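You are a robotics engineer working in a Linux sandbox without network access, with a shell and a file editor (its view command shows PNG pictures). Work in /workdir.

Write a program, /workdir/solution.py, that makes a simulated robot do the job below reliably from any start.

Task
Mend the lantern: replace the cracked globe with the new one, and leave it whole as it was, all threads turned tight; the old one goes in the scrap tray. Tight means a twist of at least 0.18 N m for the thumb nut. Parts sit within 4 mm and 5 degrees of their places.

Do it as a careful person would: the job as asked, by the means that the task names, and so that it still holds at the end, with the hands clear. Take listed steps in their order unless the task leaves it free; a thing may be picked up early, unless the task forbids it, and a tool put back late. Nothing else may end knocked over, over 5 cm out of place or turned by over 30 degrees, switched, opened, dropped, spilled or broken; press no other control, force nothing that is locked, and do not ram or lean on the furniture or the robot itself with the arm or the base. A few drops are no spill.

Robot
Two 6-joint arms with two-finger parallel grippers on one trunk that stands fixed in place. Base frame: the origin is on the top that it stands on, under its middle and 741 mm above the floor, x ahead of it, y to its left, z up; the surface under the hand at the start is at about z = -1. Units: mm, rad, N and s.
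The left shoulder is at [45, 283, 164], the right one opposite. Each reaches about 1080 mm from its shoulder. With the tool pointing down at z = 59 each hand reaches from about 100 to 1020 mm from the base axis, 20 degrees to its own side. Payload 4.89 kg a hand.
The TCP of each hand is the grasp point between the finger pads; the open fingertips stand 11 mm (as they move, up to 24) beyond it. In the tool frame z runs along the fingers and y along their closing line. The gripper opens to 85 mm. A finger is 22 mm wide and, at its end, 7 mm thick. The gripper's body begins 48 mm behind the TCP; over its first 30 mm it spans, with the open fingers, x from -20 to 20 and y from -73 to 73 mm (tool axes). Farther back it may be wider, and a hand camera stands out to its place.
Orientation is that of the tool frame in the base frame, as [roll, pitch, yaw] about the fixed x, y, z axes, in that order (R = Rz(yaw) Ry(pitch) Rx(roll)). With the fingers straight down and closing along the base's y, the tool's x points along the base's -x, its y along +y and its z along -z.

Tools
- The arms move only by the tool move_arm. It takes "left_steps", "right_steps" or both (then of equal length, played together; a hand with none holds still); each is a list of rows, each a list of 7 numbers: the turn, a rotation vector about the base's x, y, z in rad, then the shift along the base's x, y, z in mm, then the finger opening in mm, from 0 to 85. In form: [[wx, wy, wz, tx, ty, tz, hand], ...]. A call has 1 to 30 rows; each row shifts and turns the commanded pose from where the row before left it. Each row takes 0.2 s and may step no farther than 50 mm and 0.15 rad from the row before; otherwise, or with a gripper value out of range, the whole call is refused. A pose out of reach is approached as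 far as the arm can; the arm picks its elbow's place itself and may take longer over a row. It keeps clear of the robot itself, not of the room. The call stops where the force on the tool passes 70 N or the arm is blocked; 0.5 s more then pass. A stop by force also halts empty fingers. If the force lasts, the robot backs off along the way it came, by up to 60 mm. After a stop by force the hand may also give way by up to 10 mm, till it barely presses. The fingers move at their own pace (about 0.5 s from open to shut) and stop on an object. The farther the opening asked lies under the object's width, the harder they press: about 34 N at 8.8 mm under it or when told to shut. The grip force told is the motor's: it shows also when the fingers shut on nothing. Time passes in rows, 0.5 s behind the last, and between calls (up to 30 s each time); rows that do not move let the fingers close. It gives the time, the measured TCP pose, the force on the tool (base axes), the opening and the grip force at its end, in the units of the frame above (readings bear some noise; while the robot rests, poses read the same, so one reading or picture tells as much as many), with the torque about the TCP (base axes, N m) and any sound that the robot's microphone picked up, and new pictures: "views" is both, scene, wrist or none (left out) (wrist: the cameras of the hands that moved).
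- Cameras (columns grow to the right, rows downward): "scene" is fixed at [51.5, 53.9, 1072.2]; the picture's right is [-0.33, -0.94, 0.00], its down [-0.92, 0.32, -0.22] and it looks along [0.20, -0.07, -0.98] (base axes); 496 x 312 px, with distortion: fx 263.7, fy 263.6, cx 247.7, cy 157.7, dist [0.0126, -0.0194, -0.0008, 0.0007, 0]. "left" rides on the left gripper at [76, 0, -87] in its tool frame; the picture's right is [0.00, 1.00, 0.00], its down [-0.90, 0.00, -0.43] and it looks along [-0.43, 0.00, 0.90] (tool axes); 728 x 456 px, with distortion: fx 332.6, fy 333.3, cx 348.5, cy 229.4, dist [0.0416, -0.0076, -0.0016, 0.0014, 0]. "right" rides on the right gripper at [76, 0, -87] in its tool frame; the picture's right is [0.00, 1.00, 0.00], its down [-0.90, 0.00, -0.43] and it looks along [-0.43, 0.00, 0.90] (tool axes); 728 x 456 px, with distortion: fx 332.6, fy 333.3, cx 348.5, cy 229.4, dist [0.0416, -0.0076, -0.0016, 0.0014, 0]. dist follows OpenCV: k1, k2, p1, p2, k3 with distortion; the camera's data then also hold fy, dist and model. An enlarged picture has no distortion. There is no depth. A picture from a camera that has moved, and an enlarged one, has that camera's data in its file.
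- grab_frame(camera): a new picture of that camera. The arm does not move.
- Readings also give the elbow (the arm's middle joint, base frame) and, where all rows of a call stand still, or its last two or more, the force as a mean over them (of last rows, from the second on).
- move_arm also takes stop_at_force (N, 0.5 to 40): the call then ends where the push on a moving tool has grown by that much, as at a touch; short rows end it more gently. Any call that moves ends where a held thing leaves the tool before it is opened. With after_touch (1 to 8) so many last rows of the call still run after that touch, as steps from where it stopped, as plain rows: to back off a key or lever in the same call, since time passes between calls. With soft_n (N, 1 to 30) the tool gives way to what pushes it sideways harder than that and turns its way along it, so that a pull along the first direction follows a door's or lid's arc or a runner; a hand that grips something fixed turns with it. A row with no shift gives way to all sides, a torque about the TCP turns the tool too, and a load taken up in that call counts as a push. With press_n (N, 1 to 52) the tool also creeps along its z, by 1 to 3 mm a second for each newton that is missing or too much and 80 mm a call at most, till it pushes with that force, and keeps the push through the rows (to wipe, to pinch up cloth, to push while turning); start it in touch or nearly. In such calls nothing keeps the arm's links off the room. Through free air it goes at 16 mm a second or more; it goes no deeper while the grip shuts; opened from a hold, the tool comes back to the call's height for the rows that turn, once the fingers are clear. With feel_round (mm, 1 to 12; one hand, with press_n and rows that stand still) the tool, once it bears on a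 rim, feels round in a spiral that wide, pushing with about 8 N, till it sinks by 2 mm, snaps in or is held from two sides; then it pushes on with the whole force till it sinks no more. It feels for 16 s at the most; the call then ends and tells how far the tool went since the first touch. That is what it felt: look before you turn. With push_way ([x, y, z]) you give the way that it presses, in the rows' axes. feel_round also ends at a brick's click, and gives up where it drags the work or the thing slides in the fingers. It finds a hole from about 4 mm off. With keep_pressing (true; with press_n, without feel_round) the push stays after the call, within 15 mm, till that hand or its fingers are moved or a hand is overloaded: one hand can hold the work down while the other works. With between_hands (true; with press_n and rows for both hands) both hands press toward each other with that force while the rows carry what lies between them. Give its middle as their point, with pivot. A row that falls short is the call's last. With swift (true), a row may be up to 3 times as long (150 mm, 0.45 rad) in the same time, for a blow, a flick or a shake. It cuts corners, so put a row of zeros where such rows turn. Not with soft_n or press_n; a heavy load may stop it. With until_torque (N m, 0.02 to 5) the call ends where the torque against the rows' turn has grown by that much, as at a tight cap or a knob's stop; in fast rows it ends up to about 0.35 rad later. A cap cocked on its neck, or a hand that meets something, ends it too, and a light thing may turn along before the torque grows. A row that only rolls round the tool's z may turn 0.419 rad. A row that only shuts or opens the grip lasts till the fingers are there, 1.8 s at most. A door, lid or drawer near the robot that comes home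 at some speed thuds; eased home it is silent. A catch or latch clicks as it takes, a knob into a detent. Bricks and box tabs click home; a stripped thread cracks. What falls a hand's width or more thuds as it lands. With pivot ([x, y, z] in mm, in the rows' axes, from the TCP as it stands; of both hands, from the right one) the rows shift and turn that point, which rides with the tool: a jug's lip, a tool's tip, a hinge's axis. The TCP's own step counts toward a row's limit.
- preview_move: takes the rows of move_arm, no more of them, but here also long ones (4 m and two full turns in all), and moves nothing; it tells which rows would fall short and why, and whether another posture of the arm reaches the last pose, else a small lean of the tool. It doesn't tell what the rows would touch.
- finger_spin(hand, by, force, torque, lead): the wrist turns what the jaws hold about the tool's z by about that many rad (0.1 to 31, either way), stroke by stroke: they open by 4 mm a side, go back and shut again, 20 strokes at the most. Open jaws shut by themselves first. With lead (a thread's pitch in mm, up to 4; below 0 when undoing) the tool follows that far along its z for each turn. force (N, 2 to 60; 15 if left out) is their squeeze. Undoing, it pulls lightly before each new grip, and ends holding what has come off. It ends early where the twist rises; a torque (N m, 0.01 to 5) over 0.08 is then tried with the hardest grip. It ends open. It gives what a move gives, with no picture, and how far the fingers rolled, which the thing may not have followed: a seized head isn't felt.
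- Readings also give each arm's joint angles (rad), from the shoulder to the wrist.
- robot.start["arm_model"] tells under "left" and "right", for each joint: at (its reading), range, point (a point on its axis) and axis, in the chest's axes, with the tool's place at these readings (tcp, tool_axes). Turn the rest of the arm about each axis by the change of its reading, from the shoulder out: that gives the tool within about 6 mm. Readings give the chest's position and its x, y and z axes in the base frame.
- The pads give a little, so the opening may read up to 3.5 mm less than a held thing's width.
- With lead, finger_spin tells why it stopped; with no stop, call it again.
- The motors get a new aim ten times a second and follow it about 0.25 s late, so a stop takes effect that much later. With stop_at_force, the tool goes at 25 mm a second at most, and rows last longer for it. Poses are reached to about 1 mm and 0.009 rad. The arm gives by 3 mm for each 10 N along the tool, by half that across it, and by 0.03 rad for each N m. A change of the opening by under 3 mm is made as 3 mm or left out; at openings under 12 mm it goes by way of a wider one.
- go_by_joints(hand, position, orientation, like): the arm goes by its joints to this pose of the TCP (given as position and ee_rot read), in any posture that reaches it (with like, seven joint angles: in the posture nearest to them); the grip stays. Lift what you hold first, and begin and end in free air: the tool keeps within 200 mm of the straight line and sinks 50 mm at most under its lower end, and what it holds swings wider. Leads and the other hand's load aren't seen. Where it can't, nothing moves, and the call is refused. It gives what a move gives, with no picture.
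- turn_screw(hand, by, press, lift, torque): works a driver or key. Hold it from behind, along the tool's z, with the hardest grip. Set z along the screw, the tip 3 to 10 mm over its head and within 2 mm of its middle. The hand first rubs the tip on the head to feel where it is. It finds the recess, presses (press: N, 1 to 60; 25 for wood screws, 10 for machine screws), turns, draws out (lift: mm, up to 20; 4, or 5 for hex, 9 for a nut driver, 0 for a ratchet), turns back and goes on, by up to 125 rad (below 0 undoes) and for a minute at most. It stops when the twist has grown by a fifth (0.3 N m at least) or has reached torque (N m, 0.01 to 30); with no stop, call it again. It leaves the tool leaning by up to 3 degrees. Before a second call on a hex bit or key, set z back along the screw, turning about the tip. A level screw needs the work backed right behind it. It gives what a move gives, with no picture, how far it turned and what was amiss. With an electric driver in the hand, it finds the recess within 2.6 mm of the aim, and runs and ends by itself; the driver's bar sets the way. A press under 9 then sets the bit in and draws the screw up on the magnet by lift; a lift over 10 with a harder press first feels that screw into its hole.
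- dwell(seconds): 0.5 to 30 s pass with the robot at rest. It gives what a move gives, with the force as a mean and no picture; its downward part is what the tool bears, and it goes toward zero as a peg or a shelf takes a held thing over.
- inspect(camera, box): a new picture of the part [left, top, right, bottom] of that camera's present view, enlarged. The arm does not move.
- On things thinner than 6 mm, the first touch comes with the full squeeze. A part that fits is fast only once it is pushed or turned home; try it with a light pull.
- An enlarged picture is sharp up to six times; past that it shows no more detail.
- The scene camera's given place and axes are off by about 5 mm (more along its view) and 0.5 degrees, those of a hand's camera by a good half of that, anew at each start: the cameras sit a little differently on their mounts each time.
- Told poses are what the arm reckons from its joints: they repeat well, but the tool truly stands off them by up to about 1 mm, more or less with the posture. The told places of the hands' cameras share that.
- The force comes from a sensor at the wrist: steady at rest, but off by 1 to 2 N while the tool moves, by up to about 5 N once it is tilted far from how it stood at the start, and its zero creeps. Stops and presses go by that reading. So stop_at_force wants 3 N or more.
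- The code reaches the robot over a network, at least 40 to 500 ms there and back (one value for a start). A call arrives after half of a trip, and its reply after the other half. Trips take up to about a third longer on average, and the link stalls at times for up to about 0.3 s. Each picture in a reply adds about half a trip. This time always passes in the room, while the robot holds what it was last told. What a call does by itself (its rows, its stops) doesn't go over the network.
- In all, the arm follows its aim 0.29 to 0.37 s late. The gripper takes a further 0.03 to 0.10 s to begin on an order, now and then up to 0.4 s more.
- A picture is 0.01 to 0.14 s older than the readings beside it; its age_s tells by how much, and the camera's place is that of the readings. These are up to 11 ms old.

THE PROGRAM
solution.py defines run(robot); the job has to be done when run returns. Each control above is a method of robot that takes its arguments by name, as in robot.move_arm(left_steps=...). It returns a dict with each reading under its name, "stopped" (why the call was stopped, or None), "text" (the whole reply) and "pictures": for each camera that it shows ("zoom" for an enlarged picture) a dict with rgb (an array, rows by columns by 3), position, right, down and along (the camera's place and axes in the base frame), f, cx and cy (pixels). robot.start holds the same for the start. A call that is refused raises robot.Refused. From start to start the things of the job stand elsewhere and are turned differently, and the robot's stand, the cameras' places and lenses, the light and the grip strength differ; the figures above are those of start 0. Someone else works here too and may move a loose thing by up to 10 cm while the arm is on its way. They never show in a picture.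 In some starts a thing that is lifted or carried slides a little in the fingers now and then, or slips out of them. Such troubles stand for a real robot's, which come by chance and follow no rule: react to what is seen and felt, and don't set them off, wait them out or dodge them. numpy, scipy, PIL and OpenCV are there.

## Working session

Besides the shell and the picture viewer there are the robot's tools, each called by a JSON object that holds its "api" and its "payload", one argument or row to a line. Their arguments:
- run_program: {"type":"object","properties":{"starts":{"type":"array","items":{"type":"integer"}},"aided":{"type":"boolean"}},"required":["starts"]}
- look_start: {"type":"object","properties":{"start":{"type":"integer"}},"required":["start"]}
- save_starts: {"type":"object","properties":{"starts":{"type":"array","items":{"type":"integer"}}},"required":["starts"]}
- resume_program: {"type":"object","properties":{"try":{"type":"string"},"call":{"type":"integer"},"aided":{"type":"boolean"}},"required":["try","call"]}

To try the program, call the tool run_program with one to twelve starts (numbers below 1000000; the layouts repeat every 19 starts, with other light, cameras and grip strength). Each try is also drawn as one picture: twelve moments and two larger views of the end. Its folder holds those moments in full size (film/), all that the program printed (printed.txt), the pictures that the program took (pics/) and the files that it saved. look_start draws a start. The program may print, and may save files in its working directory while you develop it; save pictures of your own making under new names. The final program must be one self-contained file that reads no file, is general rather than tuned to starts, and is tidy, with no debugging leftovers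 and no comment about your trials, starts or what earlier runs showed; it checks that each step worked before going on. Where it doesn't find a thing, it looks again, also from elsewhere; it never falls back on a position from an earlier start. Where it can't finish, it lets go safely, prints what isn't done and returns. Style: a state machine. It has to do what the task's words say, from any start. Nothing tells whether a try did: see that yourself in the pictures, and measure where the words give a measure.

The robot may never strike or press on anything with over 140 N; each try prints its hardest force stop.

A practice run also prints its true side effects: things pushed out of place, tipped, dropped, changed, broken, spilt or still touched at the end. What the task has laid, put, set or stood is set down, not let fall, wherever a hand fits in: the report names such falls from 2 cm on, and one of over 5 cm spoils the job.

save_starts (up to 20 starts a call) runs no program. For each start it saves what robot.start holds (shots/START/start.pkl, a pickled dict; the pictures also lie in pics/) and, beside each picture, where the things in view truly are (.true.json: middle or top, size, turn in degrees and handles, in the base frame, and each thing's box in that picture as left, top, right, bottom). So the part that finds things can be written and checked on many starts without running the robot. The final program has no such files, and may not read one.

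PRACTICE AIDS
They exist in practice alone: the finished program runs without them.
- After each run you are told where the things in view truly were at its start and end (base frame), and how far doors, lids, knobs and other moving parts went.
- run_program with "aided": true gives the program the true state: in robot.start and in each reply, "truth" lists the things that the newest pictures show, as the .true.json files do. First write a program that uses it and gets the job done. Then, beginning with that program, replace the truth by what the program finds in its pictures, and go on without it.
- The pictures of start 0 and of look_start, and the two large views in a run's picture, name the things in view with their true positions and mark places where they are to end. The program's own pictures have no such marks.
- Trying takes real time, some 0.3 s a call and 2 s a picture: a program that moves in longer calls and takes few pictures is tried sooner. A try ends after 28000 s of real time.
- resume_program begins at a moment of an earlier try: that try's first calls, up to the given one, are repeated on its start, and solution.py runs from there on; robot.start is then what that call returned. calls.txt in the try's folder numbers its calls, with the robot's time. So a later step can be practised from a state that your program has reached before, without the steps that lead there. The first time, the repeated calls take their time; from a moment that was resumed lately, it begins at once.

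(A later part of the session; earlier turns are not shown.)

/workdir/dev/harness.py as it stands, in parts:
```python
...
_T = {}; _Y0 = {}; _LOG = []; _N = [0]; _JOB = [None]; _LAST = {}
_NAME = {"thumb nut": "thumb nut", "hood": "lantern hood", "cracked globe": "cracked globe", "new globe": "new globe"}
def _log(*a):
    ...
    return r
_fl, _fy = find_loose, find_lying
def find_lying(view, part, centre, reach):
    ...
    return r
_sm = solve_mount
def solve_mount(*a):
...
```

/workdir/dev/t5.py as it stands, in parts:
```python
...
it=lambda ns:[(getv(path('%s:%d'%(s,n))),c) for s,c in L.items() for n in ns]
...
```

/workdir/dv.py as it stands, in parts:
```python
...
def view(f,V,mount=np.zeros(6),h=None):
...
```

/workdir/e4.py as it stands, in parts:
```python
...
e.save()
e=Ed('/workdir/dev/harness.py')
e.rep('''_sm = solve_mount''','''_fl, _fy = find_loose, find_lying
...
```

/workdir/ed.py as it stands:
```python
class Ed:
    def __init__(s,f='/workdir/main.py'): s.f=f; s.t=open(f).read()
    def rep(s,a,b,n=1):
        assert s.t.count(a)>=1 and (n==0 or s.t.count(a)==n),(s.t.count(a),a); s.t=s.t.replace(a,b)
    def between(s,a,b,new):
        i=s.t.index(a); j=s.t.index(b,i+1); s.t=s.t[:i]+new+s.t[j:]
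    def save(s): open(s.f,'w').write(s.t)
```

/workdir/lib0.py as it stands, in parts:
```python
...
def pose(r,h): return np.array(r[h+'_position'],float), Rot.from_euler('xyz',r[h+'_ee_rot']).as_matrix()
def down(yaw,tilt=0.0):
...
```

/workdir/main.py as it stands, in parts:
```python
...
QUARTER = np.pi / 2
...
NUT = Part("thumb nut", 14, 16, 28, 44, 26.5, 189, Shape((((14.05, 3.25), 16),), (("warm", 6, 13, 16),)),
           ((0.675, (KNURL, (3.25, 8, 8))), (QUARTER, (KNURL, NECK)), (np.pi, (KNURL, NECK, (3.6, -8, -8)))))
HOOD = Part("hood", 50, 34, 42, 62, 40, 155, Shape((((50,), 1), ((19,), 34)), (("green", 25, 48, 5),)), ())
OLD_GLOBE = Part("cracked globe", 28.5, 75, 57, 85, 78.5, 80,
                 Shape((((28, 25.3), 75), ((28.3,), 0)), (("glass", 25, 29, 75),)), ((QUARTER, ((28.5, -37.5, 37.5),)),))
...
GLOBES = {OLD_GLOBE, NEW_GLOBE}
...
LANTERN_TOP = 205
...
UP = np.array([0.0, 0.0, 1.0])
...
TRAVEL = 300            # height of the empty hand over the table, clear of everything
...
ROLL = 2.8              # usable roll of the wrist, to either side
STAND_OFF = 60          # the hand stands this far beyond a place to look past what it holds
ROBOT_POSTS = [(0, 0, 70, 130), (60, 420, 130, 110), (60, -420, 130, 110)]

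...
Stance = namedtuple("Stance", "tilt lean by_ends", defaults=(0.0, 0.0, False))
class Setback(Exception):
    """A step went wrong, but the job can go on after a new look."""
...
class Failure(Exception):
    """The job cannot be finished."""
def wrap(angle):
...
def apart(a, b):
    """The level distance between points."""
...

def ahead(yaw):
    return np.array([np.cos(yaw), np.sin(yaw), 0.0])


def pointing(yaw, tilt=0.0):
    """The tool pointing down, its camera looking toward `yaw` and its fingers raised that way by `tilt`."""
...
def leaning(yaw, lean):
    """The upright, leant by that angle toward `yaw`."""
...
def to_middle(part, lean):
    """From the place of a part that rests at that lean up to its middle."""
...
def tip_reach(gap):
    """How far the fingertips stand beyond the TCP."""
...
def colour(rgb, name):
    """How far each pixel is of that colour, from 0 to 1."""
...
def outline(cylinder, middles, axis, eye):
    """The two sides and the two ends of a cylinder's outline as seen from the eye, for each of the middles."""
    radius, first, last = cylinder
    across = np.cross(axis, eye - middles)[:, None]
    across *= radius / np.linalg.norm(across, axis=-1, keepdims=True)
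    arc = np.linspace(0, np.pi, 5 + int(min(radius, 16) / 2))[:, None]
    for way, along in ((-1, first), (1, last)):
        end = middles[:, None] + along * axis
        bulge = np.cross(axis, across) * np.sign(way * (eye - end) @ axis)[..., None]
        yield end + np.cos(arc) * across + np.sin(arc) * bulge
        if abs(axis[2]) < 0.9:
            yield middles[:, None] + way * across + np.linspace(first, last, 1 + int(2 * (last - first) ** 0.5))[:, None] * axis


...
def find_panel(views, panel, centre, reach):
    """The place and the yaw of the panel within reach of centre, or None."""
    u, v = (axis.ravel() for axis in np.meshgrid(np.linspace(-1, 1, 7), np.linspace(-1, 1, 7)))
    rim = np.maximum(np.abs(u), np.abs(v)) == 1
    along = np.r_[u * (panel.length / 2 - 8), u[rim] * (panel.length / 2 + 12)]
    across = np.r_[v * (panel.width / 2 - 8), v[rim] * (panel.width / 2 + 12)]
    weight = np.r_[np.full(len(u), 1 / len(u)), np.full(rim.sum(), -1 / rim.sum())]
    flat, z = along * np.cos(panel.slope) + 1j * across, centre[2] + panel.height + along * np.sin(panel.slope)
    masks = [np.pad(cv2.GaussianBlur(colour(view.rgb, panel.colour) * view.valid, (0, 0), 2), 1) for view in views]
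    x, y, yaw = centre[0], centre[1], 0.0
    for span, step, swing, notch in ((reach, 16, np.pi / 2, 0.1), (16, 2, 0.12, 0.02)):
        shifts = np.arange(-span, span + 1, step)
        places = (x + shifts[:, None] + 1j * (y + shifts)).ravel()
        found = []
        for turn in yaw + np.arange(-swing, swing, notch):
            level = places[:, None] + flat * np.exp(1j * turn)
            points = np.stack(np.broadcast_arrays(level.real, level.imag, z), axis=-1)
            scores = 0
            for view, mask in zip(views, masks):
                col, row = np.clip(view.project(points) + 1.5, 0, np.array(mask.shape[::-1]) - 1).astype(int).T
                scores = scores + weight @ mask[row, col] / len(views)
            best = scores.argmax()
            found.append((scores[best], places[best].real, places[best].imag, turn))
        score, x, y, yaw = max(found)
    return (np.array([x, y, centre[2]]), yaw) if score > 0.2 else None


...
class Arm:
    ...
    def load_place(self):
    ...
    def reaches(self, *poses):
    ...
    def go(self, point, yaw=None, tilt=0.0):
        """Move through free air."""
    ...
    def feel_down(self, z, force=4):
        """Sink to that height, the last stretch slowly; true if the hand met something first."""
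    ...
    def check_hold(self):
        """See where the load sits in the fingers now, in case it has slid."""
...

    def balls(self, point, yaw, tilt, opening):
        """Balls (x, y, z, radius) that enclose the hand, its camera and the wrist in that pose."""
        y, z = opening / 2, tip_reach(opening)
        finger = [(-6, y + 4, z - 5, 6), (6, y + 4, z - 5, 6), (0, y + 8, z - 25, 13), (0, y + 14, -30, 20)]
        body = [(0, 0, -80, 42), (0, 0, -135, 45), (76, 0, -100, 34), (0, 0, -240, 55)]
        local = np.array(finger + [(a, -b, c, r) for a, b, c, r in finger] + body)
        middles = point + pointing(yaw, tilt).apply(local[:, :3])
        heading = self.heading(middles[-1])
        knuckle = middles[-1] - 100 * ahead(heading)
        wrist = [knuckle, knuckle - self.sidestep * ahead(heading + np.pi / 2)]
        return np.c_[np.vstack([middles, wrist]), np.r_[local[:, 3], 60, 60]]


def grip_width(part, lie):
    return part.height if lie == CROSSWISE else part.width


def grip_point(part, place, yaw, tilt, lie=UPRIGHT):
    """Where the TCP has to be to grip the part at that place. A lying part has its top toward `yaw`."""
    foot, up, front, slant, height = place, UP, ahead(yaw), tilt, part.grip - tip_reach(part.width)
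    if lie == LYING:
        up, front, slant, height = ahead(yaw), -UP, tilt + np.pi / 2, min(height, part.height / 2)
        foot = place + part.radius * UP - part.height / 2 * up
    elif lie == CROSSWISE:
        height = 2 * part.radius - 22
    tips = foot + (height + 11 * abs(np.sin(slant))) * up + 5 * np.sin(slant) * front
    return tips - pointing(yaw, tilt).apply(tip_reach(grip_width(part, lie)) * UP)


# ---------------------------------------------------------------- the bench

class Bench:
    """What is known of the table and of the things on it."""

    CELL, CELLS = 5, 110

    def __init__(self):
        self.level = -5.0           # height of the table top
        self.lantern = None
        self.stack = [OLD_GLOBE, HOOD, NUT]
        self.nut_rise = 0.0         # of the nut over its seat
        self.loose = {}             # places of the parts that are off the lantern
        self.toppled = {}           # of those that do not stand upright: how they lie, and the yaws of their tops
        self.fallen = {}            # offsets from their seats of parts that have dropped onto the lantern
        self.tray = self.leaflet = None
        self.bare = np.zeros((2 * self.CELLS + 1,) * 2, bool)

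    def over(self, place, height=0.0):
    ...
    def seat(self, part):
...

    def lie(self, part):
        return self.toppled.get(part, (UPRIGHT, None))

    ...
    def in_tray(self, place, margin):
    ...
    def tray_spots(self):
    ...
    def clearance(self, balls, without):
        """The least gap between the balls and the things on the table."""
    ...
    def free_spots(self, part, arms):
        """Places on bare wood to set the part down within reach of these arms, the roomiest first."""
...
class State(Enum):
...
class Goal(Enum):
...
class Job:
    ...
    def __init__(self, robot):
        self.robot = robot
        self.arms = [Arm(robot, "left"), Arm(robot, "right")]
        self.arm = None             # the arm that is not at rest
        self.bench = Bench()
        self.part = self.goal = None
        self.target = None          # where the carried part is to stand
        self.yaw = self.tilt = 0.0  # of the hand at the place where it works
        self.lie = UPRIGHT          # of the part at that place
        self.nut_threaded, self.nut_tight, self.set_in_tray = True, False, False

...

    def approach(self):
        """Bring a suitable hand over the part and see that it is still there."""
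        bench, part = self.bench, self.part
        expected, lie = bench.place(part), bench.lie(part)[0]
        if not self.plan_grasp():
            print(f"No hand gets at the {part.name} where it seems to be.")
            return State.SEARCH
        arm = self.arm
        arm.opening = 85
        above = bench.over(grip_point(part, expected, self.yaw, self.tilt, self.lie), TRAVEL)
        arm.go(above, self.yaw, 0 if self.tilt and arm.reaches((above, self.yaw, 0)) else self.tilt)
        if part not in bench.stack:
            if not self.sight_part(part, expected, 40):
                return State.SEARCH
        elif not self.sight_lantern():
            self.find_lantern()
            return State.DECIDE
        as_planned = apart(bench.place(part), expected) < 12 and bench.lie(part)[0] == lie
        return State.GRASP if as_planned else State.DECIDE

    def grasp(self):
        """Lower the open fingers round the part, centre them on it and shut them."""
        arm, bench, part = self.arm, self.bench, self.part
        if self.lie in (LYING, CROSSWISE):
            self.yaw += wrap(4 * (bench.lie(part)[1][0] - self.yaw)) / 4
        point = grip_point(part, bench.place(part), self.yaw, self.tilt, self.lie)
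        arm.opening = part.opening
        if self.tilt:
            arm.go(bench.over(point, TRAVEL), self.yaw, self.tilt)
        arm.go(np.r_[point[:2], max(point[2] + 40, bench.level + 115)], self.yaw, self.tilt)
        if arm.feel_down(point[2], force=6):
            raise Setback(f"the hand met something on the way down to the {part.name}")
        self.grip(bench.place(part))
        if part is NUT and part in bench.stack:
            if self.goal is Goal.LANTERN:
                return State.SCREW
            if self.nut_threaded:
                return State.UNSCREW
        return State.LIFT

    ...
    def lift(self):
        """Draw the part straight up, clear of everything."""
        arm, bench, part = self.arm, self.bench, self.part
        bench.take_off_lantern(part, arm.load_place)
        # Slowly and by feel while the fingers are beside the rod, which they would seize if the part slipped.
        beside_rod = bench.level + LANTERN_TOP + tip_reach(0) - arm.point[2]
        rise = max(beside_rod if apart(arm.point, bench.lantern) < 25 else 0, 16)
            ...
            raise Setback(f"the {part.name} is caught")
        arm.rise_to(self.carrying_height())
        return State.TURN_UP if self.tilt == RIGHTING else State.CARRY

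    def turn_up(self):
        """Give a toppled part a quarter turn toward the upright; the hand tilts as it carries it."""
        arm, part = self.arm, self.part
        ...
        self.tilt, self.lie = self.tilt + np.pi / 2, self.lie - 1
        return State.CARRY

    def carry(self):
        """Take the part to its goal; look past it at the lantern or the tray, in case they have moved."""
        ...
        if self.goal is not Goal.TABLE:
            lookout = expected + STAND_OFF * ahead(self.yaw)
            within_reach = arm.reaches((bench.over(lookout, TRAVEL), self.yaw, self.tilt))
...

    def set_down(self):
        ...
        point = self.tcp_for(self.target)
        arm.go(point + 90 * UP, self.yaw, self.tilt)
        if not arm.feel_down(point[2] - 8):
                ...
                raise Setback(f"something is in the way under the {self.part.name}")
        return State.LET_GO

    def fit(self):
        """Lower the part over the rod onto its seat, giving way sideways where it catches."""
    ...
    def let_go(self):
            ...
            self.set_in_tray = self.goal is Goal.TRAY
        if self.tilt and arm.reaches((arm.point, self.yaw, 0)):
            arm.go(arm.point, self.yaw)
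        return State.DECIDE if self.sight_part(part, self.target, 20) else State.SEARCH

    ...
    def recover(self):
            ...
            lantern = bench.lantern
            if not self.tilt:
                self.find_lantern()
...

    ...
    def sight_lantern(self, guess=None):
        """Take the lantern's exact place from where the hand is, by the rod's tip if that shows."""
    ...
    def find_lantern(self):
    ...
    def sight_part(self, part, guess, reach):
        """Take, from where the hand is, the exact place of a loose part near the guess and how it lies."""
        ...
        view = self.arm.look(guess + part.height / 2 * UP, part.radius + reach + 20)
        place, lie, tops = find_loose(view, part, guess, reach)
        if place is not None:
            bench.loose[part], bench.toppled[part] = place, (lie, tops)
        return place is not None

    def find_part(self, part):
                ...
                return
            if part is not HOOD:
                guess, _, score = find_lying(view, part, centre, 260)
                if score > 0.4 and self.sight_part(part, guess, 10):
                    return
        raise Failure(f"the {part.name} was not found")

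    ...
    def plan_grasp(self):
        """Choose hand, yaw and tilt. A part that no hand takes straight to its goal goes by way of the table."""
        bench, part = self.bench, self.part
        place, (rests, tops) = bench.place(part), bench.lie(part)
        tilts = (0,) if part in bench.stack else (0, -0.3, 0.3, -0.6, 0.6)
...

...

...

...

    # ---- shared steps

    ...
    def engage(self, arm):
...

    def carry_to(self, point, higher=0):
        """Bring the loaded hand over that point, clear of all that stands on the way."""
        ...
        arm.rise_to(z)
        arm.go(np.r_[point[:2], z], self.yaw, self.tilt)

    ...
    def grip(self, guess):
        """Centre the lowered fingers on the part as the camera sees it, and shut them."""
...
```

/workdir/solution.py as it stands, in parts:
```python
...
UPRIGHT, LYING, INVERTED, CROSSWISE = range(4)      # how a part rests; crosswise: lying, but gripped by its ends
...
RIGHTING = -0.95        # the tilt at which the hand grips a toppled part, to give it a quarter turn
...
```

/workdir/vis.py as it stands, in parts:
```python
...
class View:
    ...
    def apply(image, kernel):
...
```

```bash
cd /workdir && cat > e6.py <<'E'
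from ed import Ed
e=Ed()
e.between('    def balls(self','# ---------------------------------------------------------------- the bench','''    def balls(self, point, yaw, tilt, opening):
        """Balls (x, y, z, radius) that enclose the hand, its camera, the wrist and the forearm in that pose."""
        y, z = opening / 2, tip_reach(opening)
        finger = [(-6, y + 4, z - 5, 6), (6, y + 4, z - 5, 6), (0, y + 8, z - 25, 13), (0, y + 14, -30, 20)]
        body = [(0, 0, -80, 42), (0, 0, -135, 45), (76, 0, -100, 34), (0, 0, -190, 45), (0, 0, -242, 55)]
        local = np.array(finger + [(a, -b, c, r) for a, b, c, r in finger] + body)
        facing = pointing(yaw, tilt)
        hand = point + facing.apply(local[:, :3])
        sideways = ahead(self.heading(hand[-1]) + QUARTER)
        knuckle = hand[-1] + KNUCKLE * unit(np.cross(sideways, facing.apply(UP)))
        wrist = knuckle - self.sidestep * sideways
        span = np.linalg.norm(self.base - wrist)
        bend = np.arccos(np.clip((span ** 2 + FOREARM ** 2 - UPPER_ARM ** 2) / (2 * span * FOREARM), -1, 1))
        to_elbow = Rotation.from_rotvec(bend * sideways).apply(unit(self.base - wrist))
        arm = np.vstack([np.linspace(knuckle, wrist, 3), np.linspace(wrist, wrist + FOREARM * to_elbow, 8)])
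        return np.vstack([np.c_[hand, local[:, 3]], np.c_[arm, np.full(len(arm), 60)]])


def righting(lean):
    """The stance from which the hand turns a toppled part up, by a quarter turn at most."""
    return Stance(-0.6 * min(lean, QUARTER), lean)


def grip_width(part, stance):
    return part.height if stance.by_ends else part.width


def grip_point(part, place, yaw, stance):
    """Where the TCP has to be to grip the part at that place."""
    lean, height = stance.lean, part.grip - tip_reach(part.width)
    if stance.by_ends:
        lean, height = 0, 2 * part.radius - 22
    elif lean == np.pi:
        lean, height = 0, 1.3
    elif lean:
        height = min(height, part.height / 2)
    slant = np.sin(stance.tilt + lean)
    tips = place + to_middle(part, lean) + (height + 11 * abs(slant) - part.height / 2) * leaning(yaw, lean)
    tips += 9 * slant * abs(slant) * leaning(yaw, lean + QUARTER)
    return tips - pointing(yaw, stance.tilt).apply(tip_reach(grip_width(part, stance)) * UP)


''')
e.rep('''def ahead(''','''def unit(vector):
    return vector / np.linalg.norm(vector, axis=-1, keepdims=True)


def ahead(''')
e.rep('''    across = np.cross(axis, eye - middles)[:, None]
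    across *= radius / np.linalg.norm(across, axis=-1, keepdims=True)
''','''    across = radius * unit(np.cross(axis, eye - middles))[:, None]
''')
e.rep('''ROBOT_POSTS = ''','''UPPER_ARM, FOREARM, KNUCKLE = 425, 392, 100
ROBOT_POSTS = ''')
e.rep('''        self.toppled = {}           # of those that do not stand upright: how they lie, and the yaws of their tops
''','''        self.leans = {}             # how far they lean, and toward which yaw
''')
e.rep('''    def lie(self, part):
        return self.toppled.get(part, (UPRIGHT, None))''','''    def lean(self, part):
        return self.leans.get(part, (0.0, 0.0))''')
e.rep('''        self.yaw = self.tilt = 0.0  # of the hand at the place where it works
        self.lie = UPRIGHT          # of the part at that place
''','''        self.yaw, self.stance = 0.0, Stance()       # of the hand at the place where it works
''')
e.between('    def approach(self','        if part is NUT and part in bench.stack:\n            if self.goal','''    def approach(self):
        """Bring a suitable hand over the part and see that it is still there."""
        bench, part = self.bench, self.part
        expected, (lean, toward) = bench.place(part), bench.lean(part)
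        if not self.plan_grasp():
            print(f"No hand gets at the {part.name} where it seems to be.")
            return State.SEARCH
        self.arm.opening = 85
        self.hover(expected)
        if part not in bench.stack:
            if not self.sight_part(part, expected, 40):
                return State.SEARCH
        elif not self.sight_lantern():
            self.find_lantern()
            return State.DECIDE
        swing = wrap(2 * (bench.lean(part)[1] - toward)) / 2
        self.yaw += swing
        as_planned = apart(bench.place(part), expected) < 12 and bench.lean(part)[0] == lean and abs(swing) < 0.15
        return State.GRASP if as_planned else State.DECIDE

    def grasp(self):
        """Lower the open fingers round the part, centre them on it and shut them."""
        arm, bench, part, tilt = self.arm, self.bench, self.part, self.stance.tilt
        point = grip_point(part, bench.place(part), self.yaw, self.stance)
        arm.opening = part.opening
        if tilt:
            arm.go(bench.over(point, TRAVEL), self.yaw, tilt)
        arm.go(np.r_[point[:2], max(point[2] + 40, bench.level + 115)], self.yaw, tilt)
        if arm.feel_down(point[2], force=6):
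            raise Setback(f"the hand met something on the way down to the {part.name}")
        self.grip(bench.place(part))
''')
e.rep('if self.tilt == RIGHTING else','if self.stance.lean and self.stance == righting(self.stance.lean) else')
e.between('''        """Give a toppled part a quarter''','''        return State.CARRY

    def carry(''','''        """Turn a toppled part toward the upright; the hand tilts as it carries it."""
        arm, part, (tilt, lean, _) = self.arm, self.part, self.stance
        turn = min(lean, QUARTER)
        arm.hold = arm.hold + (to_middle(part, lean) - to_middle(part, lean - turn)[2] * leaning(self.yaw, turn)) @ arm.axes
        self.stance = Stance(tilt + turn, lean - turn)
''')
e.between('''            lookout = expected + STAND_OFF''','''        if self.goal is Goal.LANTERN:
            if not self.sight''','''            lookout = (expected if self.goal is Goal.LANTERN else bench.tray[0]) + STAND_OFF * ahead(self.yaw)
            within_reach = arm.reaches((bench.over(lookout, TRAVEL + 30), self.yaw, self.stance.tilt))
            self.carry_to(lookout if within_reach else expected, 50 if part is HOOD else 0)
''')
e.between('''        arm.go(point + 90 * UP''','''        return State.LET_GO

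    def fit(''','''        arm.go(point + 90 * UP, self.yaw, self.stance.tilt)
        if not arm.feel_down(point[2] - 8):
            raise Setback(f"nothing bears the {self.part.name}")
        if arm.point[2] > point[2] + 10:
            arm.check_hold()
            if arm.load_place[2] > self.target[2] + 10:
                raise Setback(f"something is in the way under the {self.part.name}")
''')
e.rep('''        if self.tilt and arm.reaches((arm.point, self.yaw, 0)):
            arm.go(arm.point, self.yaw)
''','''        if self.stance.tilt:
            self.hover(self.target)
''')
e.rep('if not self.tilt:','if not self.stance.tilt:')
e.rep('''        place, lie, tops = find_loose(view, part, guess, reach)
        if place is not None:
            bench.loose[part], bench.toppled[part] = place, (lie, tops)
        return place is not None
''','''        found = find_loose(view, part, guess, reach)
        if found:
            bench.loose[part], *bench.leans[part] = found
        return bool(found)
''')
e.between('''            if part is not HOOD:
                guess, _''','''        raise Failure(f"the {part.name} was not found")''','''            score, guess, *_ = find_toppled(view, part, centre, 260)
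            if score > 0.4 and self.sight_part(part, guess, 10):
                return
''')
e.between('''        place, (rests, tops)''','''    # ---- shared steps''','''        place, (lean, toward) = bench.place(part), bench.lean(part)
        tilts = (0,) if part in bench.stack else (0, -0.3, 0.3, -0.6, 0.6)
        stances = [righting(lean)] if lean else []
        stances += [Stance(tilt, lean, by_ends) for tilt in tilts for by_ends in sorted({False, lean == QUARTER})]
        roll = (ROLL if self.goal is Goal.LANTERN else -ROLL) if part is NUT and part in bench.stack else None
        arms = sorted(self.arms, key=lambda arm: (arm is not self.arm, apart(arm.base, place)))
        choice = None
        for stance, arm in product(stances, arms):
            self.engage(arm)
            turns = (-QUARTER, QUARTER) if stance.by_ends else (0, np.pi) if part in GLOBES else (0,)
            yaw = self.choose_yaw(place, [stance], roll, np.add(toward, turns) if 0 < lean < np.pi else None)
            if yaw is None:
                continue
            by_table = self.goal is Goal.TABLE or lean or (stance.tilt and self.goal is Goal.LANTERN)
            if not by_table and self.way_to_goal(stance):
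                self.yaw, self.stance = yaw, stance
                return True
            choice = choice or (arm, yaw, stance)
            if by_table:
                break
        if choice:
            arm, self.yaw, self.stance = choice
            self.engage(arm)
            self.goal = Goal.TABLE
        return bool(choice)

    def way_to_goal(self, stance, roll=None):
        """A place and a yaw at which this hand can put the part on the lantern or in the tray, or None."""
        for place in [self.bench.seat(self.part)] if self.goal is Goal.LANTERN else self.bench.tray_spots():
            yaw = self.choose_yaw(place, [stance], roll)
            if yaw is not None:
                return place, yaw
        return None

    def plan_delivery(self):
        """Choose the place and the yaw at which the held part is put down."""
        arm, part, stance = self.arm, self.part, self.stance
        if self.goal is not Goal.TABLE:
            as_it_was = arm.yaw - sum(each.turned[part] for each in self.arms)
            rolls = {NUT: ROLL, HOOD: wrap(as_it_was - arm.heading(self.bench.lantern))}
            way = self.way_to_goal(stance, rolls.get(part))
            if way:
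                self.target, self.yaw = way
                return
            self.goal = Goal.TABLE
        stances = [stance, righting(stance.lean)] if stance.lean and not stance.by_ends else [stance]
        for self.target in self.bench.free_spots(part, [arm] if OLD_GLOBE in self.bench.stack else self.arms):
            self.yaw = self.choose_yaw(self.target, stances)
            if self.yaw is not None:
                return
        raise Failure(f"there is no room to set the {part.name} down")

    def choose_yaw(self, place, stances, roll=None, among=None):
        """A yaw, near that roll, at which the hand gets at the part in that place in all these stances, or None."""
        arm, bench, part = self.arm, self.bench, self.part
        heading = arm.heading(place)
        wish = np.clip(arm.yaw - heading, -2.4, 2.4) if roll is None else np.clip(roll, -ROLL, ROLL)
        options = []
        for yaw in heading + (np.r_[wish, np.linspace(-2.6, 2.6, 21)] if among is None else wrap(among - heading)):
            poses = [(grip_point(part, place, yaw, stance), yaw, stance.tilt) for stance in stances]
            balls = np.vstack([arm.balls(*pose, part.opening) for pose in poses])
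            if apart(place, bench.lantern) < 20:
                balls = balls[apart(balls, place) > 60]
            room = bench.clearance(balls, part)
            if room > 2:
                options.append((3 * abs(yaw - heading - wish) - min(room, 25), yaw, poses))
        for _, yaw, poses in sorted(options, key=lambda option: option[0]):
            if arm.reaches(*((end, yaw, tilt) for point, _, tilt in poses
                             for end in (bench.over(point, TRAVEL), point - 8 * UP))):
                return yaw
        return None

    def tcp_for(self, place):
        """Where the TCP has to be for the held part to stand at that place."""
        return place - pointing(self.yaw, self.stance.tilt).apply(self.arm.hold)

    def carrying_height(self, over=LANTERN_TOP):
        """The TCP's height at which the held part passes over things of that height."""
        return self.bench.level + over + 28 + self.part.grip

    def scrapped(self):
        return self.set_in_tray and self.bench.in_tray(self.bench.loose[OLD_GLOBE], 20)

''')
e.rep('''arm.go(np.r_[point[:2], z], self.yaw, self.tilt)''','''arm.go(np.r_[point[:2], z], self.yaw, self.stance.tilt)''')
e.rep('''    def carry_to(''','''    def hover(self, place):
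        """Hold the hand over the place, pointing straight down if it can."""
        level = self.bench.over(place, TRAVEL), self.yaw, 0
        tilted = self.bench.over(grip_point(self.part, place, self.yaw, self.stance), TRAVEL), self.yaw, self.stance.tilt
        self.arm.go(*(level if self.stance.tilt and self.arm.reaches(level) else tilted))

    def carry_to(''')
# the tray
e.between('''    along = np.r_[u * (panel.length''','''        shifts = np.arange(-span''','''    weight = np.r_[np.full(len(u), 1 / len(u)), np.full(rim.sum(), -1 / rim.sum())]
    masks = [np.pad(cv2.GaussianBlur((colour(view.rgb, panel.colour) - 0.4) * view.valid, (0, 0), 2), 1) for view in views]
    x, y, yaw = centre[0], centre[1], 0.0
    for span, step, swing, notch, margin in ((reach, 16, QUARTER, 0.1, 10), (20, 2, 0.16, 0.02, 4)):
        along, across = (np.r_[w * (size / 2 - margin), w[rim] * (size / 2 + margin)]
                         for w, size in ((u, panel.length), (v, panel.width)))
        flat, z = along * np.cos(panel.slope) + 1j * across, centre[2] + panel.height + along * np.sin(panel.slope)
''')
e.save()
e=Ed('/workdir/dev/harness.py')
e.between('_fl, _fy =','_sm = solve_mount','''_fl, _fy = find_loose, find_toppled
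def find_toppled(view, part, centre, reach):
    r = _fy(view, part, centre, reach); x = _T.get(_NAME[part.name])
    _log("  TOPPLED v%03d %s reach %d score %.2f lean %.1f yaw %.0f" % (view.id, part.name, reach, r[0], r[2], np.degrees(r[3])), "err", x and (r[1] - x["centre"])[:2], "tilt", x and (x.get("tilt"), x["yaw"]))
    return r
def find_loose(view, part, *a):
    r = _fl(view, part, *a); x = _T.get(_NAME[part.name])
    if r and x and (abs(np.degrees(r[1]) - x.get("tilt", 0)) > 15 or apart(r[0], x["centre"]) > 6): _log("  WRONG v%03d" % view.id, part.name, r, (x["centre"], x.get("tilt"), x["yaw"]))
    return r
''')
e.save()
E
python3 e6.py; grep -n -E "self\.tilt|self\.lie|UPRIGHT|RIGHTING" main.py; python3 t5.py "0[12][80]"; cat dv.py | head -40
```

```text
474:        rows, last, facing = [], np.r_[self.aim[0], self.yaw, self.tilt], self.aim[1]
1340:        if self.lie == UPRIGHT:
1348:        point = grip_point(part, place, arm.yaw, self.tilt, self.lie) + on_thread * UP
1350:            arm.go(point, arm.yaw, self.tilt)
1351:        if not arm.take(part, place, grip_width(part, self.lie)):
import pickle,cv2,numpy as np,glob,os
from tile import tile
def load(f):
    p=pickle.load(open(f if f.endswith('.pkl') else f+'.pkl','rb'))
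    if p['rgb'].ndim<3: p['rgb']=cv2.imdecode(p['rgb'],1)
    return p
def show(ims,cols=4,w=480,labels=None,flip=True):
    o=[]
    for i,im in enumerate(ims):
        im=np.clip(im,0,255).astype(np.uint8)
        im=cv2.cvtColor(im,cv2.COLOR_GRAY2BGR) if im.ndim==2 else im[:,:,::-1]
        im=(im[::-1,::-1] if flip else im).copy()
        if labels: cv2.putText(im,str(labels[i]),(5,int(28*im.shape[1]/728)),0,0.9*im.shape[1]/728,(0,255,255),2)
        o.append(im)
    tile(o,'/workdir/view/a.png',cols,(w,int(w*456/728)))
CAL=sorted(glob.glob('/workdir/runs/01[45]_start*'))
from lib0 import pose
def view(f,V,mount=np.zeros(6),h=None):
    p=load(f)
    if h is None:
        h=min(('left','right'),key=lambda h:np.linalg.norm(p['position']-p['read'][h+'_position']))
    v=V(p,*pose(p['read'],h),p['read'][h+'_finger_gap'],mount); v.truth=p['truth']; v.hand=h
    return v
def xy(v,n):
    t=v.truth[n]; return np.array(t.get('centre',t.get('top'))[:2])
LT=pickle.load(open('/workdir/dev/layouts.pkl','rb'))Traceback (most recent call last):
  File "/workdir/t5.py", line 6, in <module>
    L=open(d+'/log.txt').read(); seen=set()
      ~~~~^^^^^^^^^^^^^^
FileNotFoundError: [Errno 2] No such file or directory: 'runs/010_start11/log.txt'
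```

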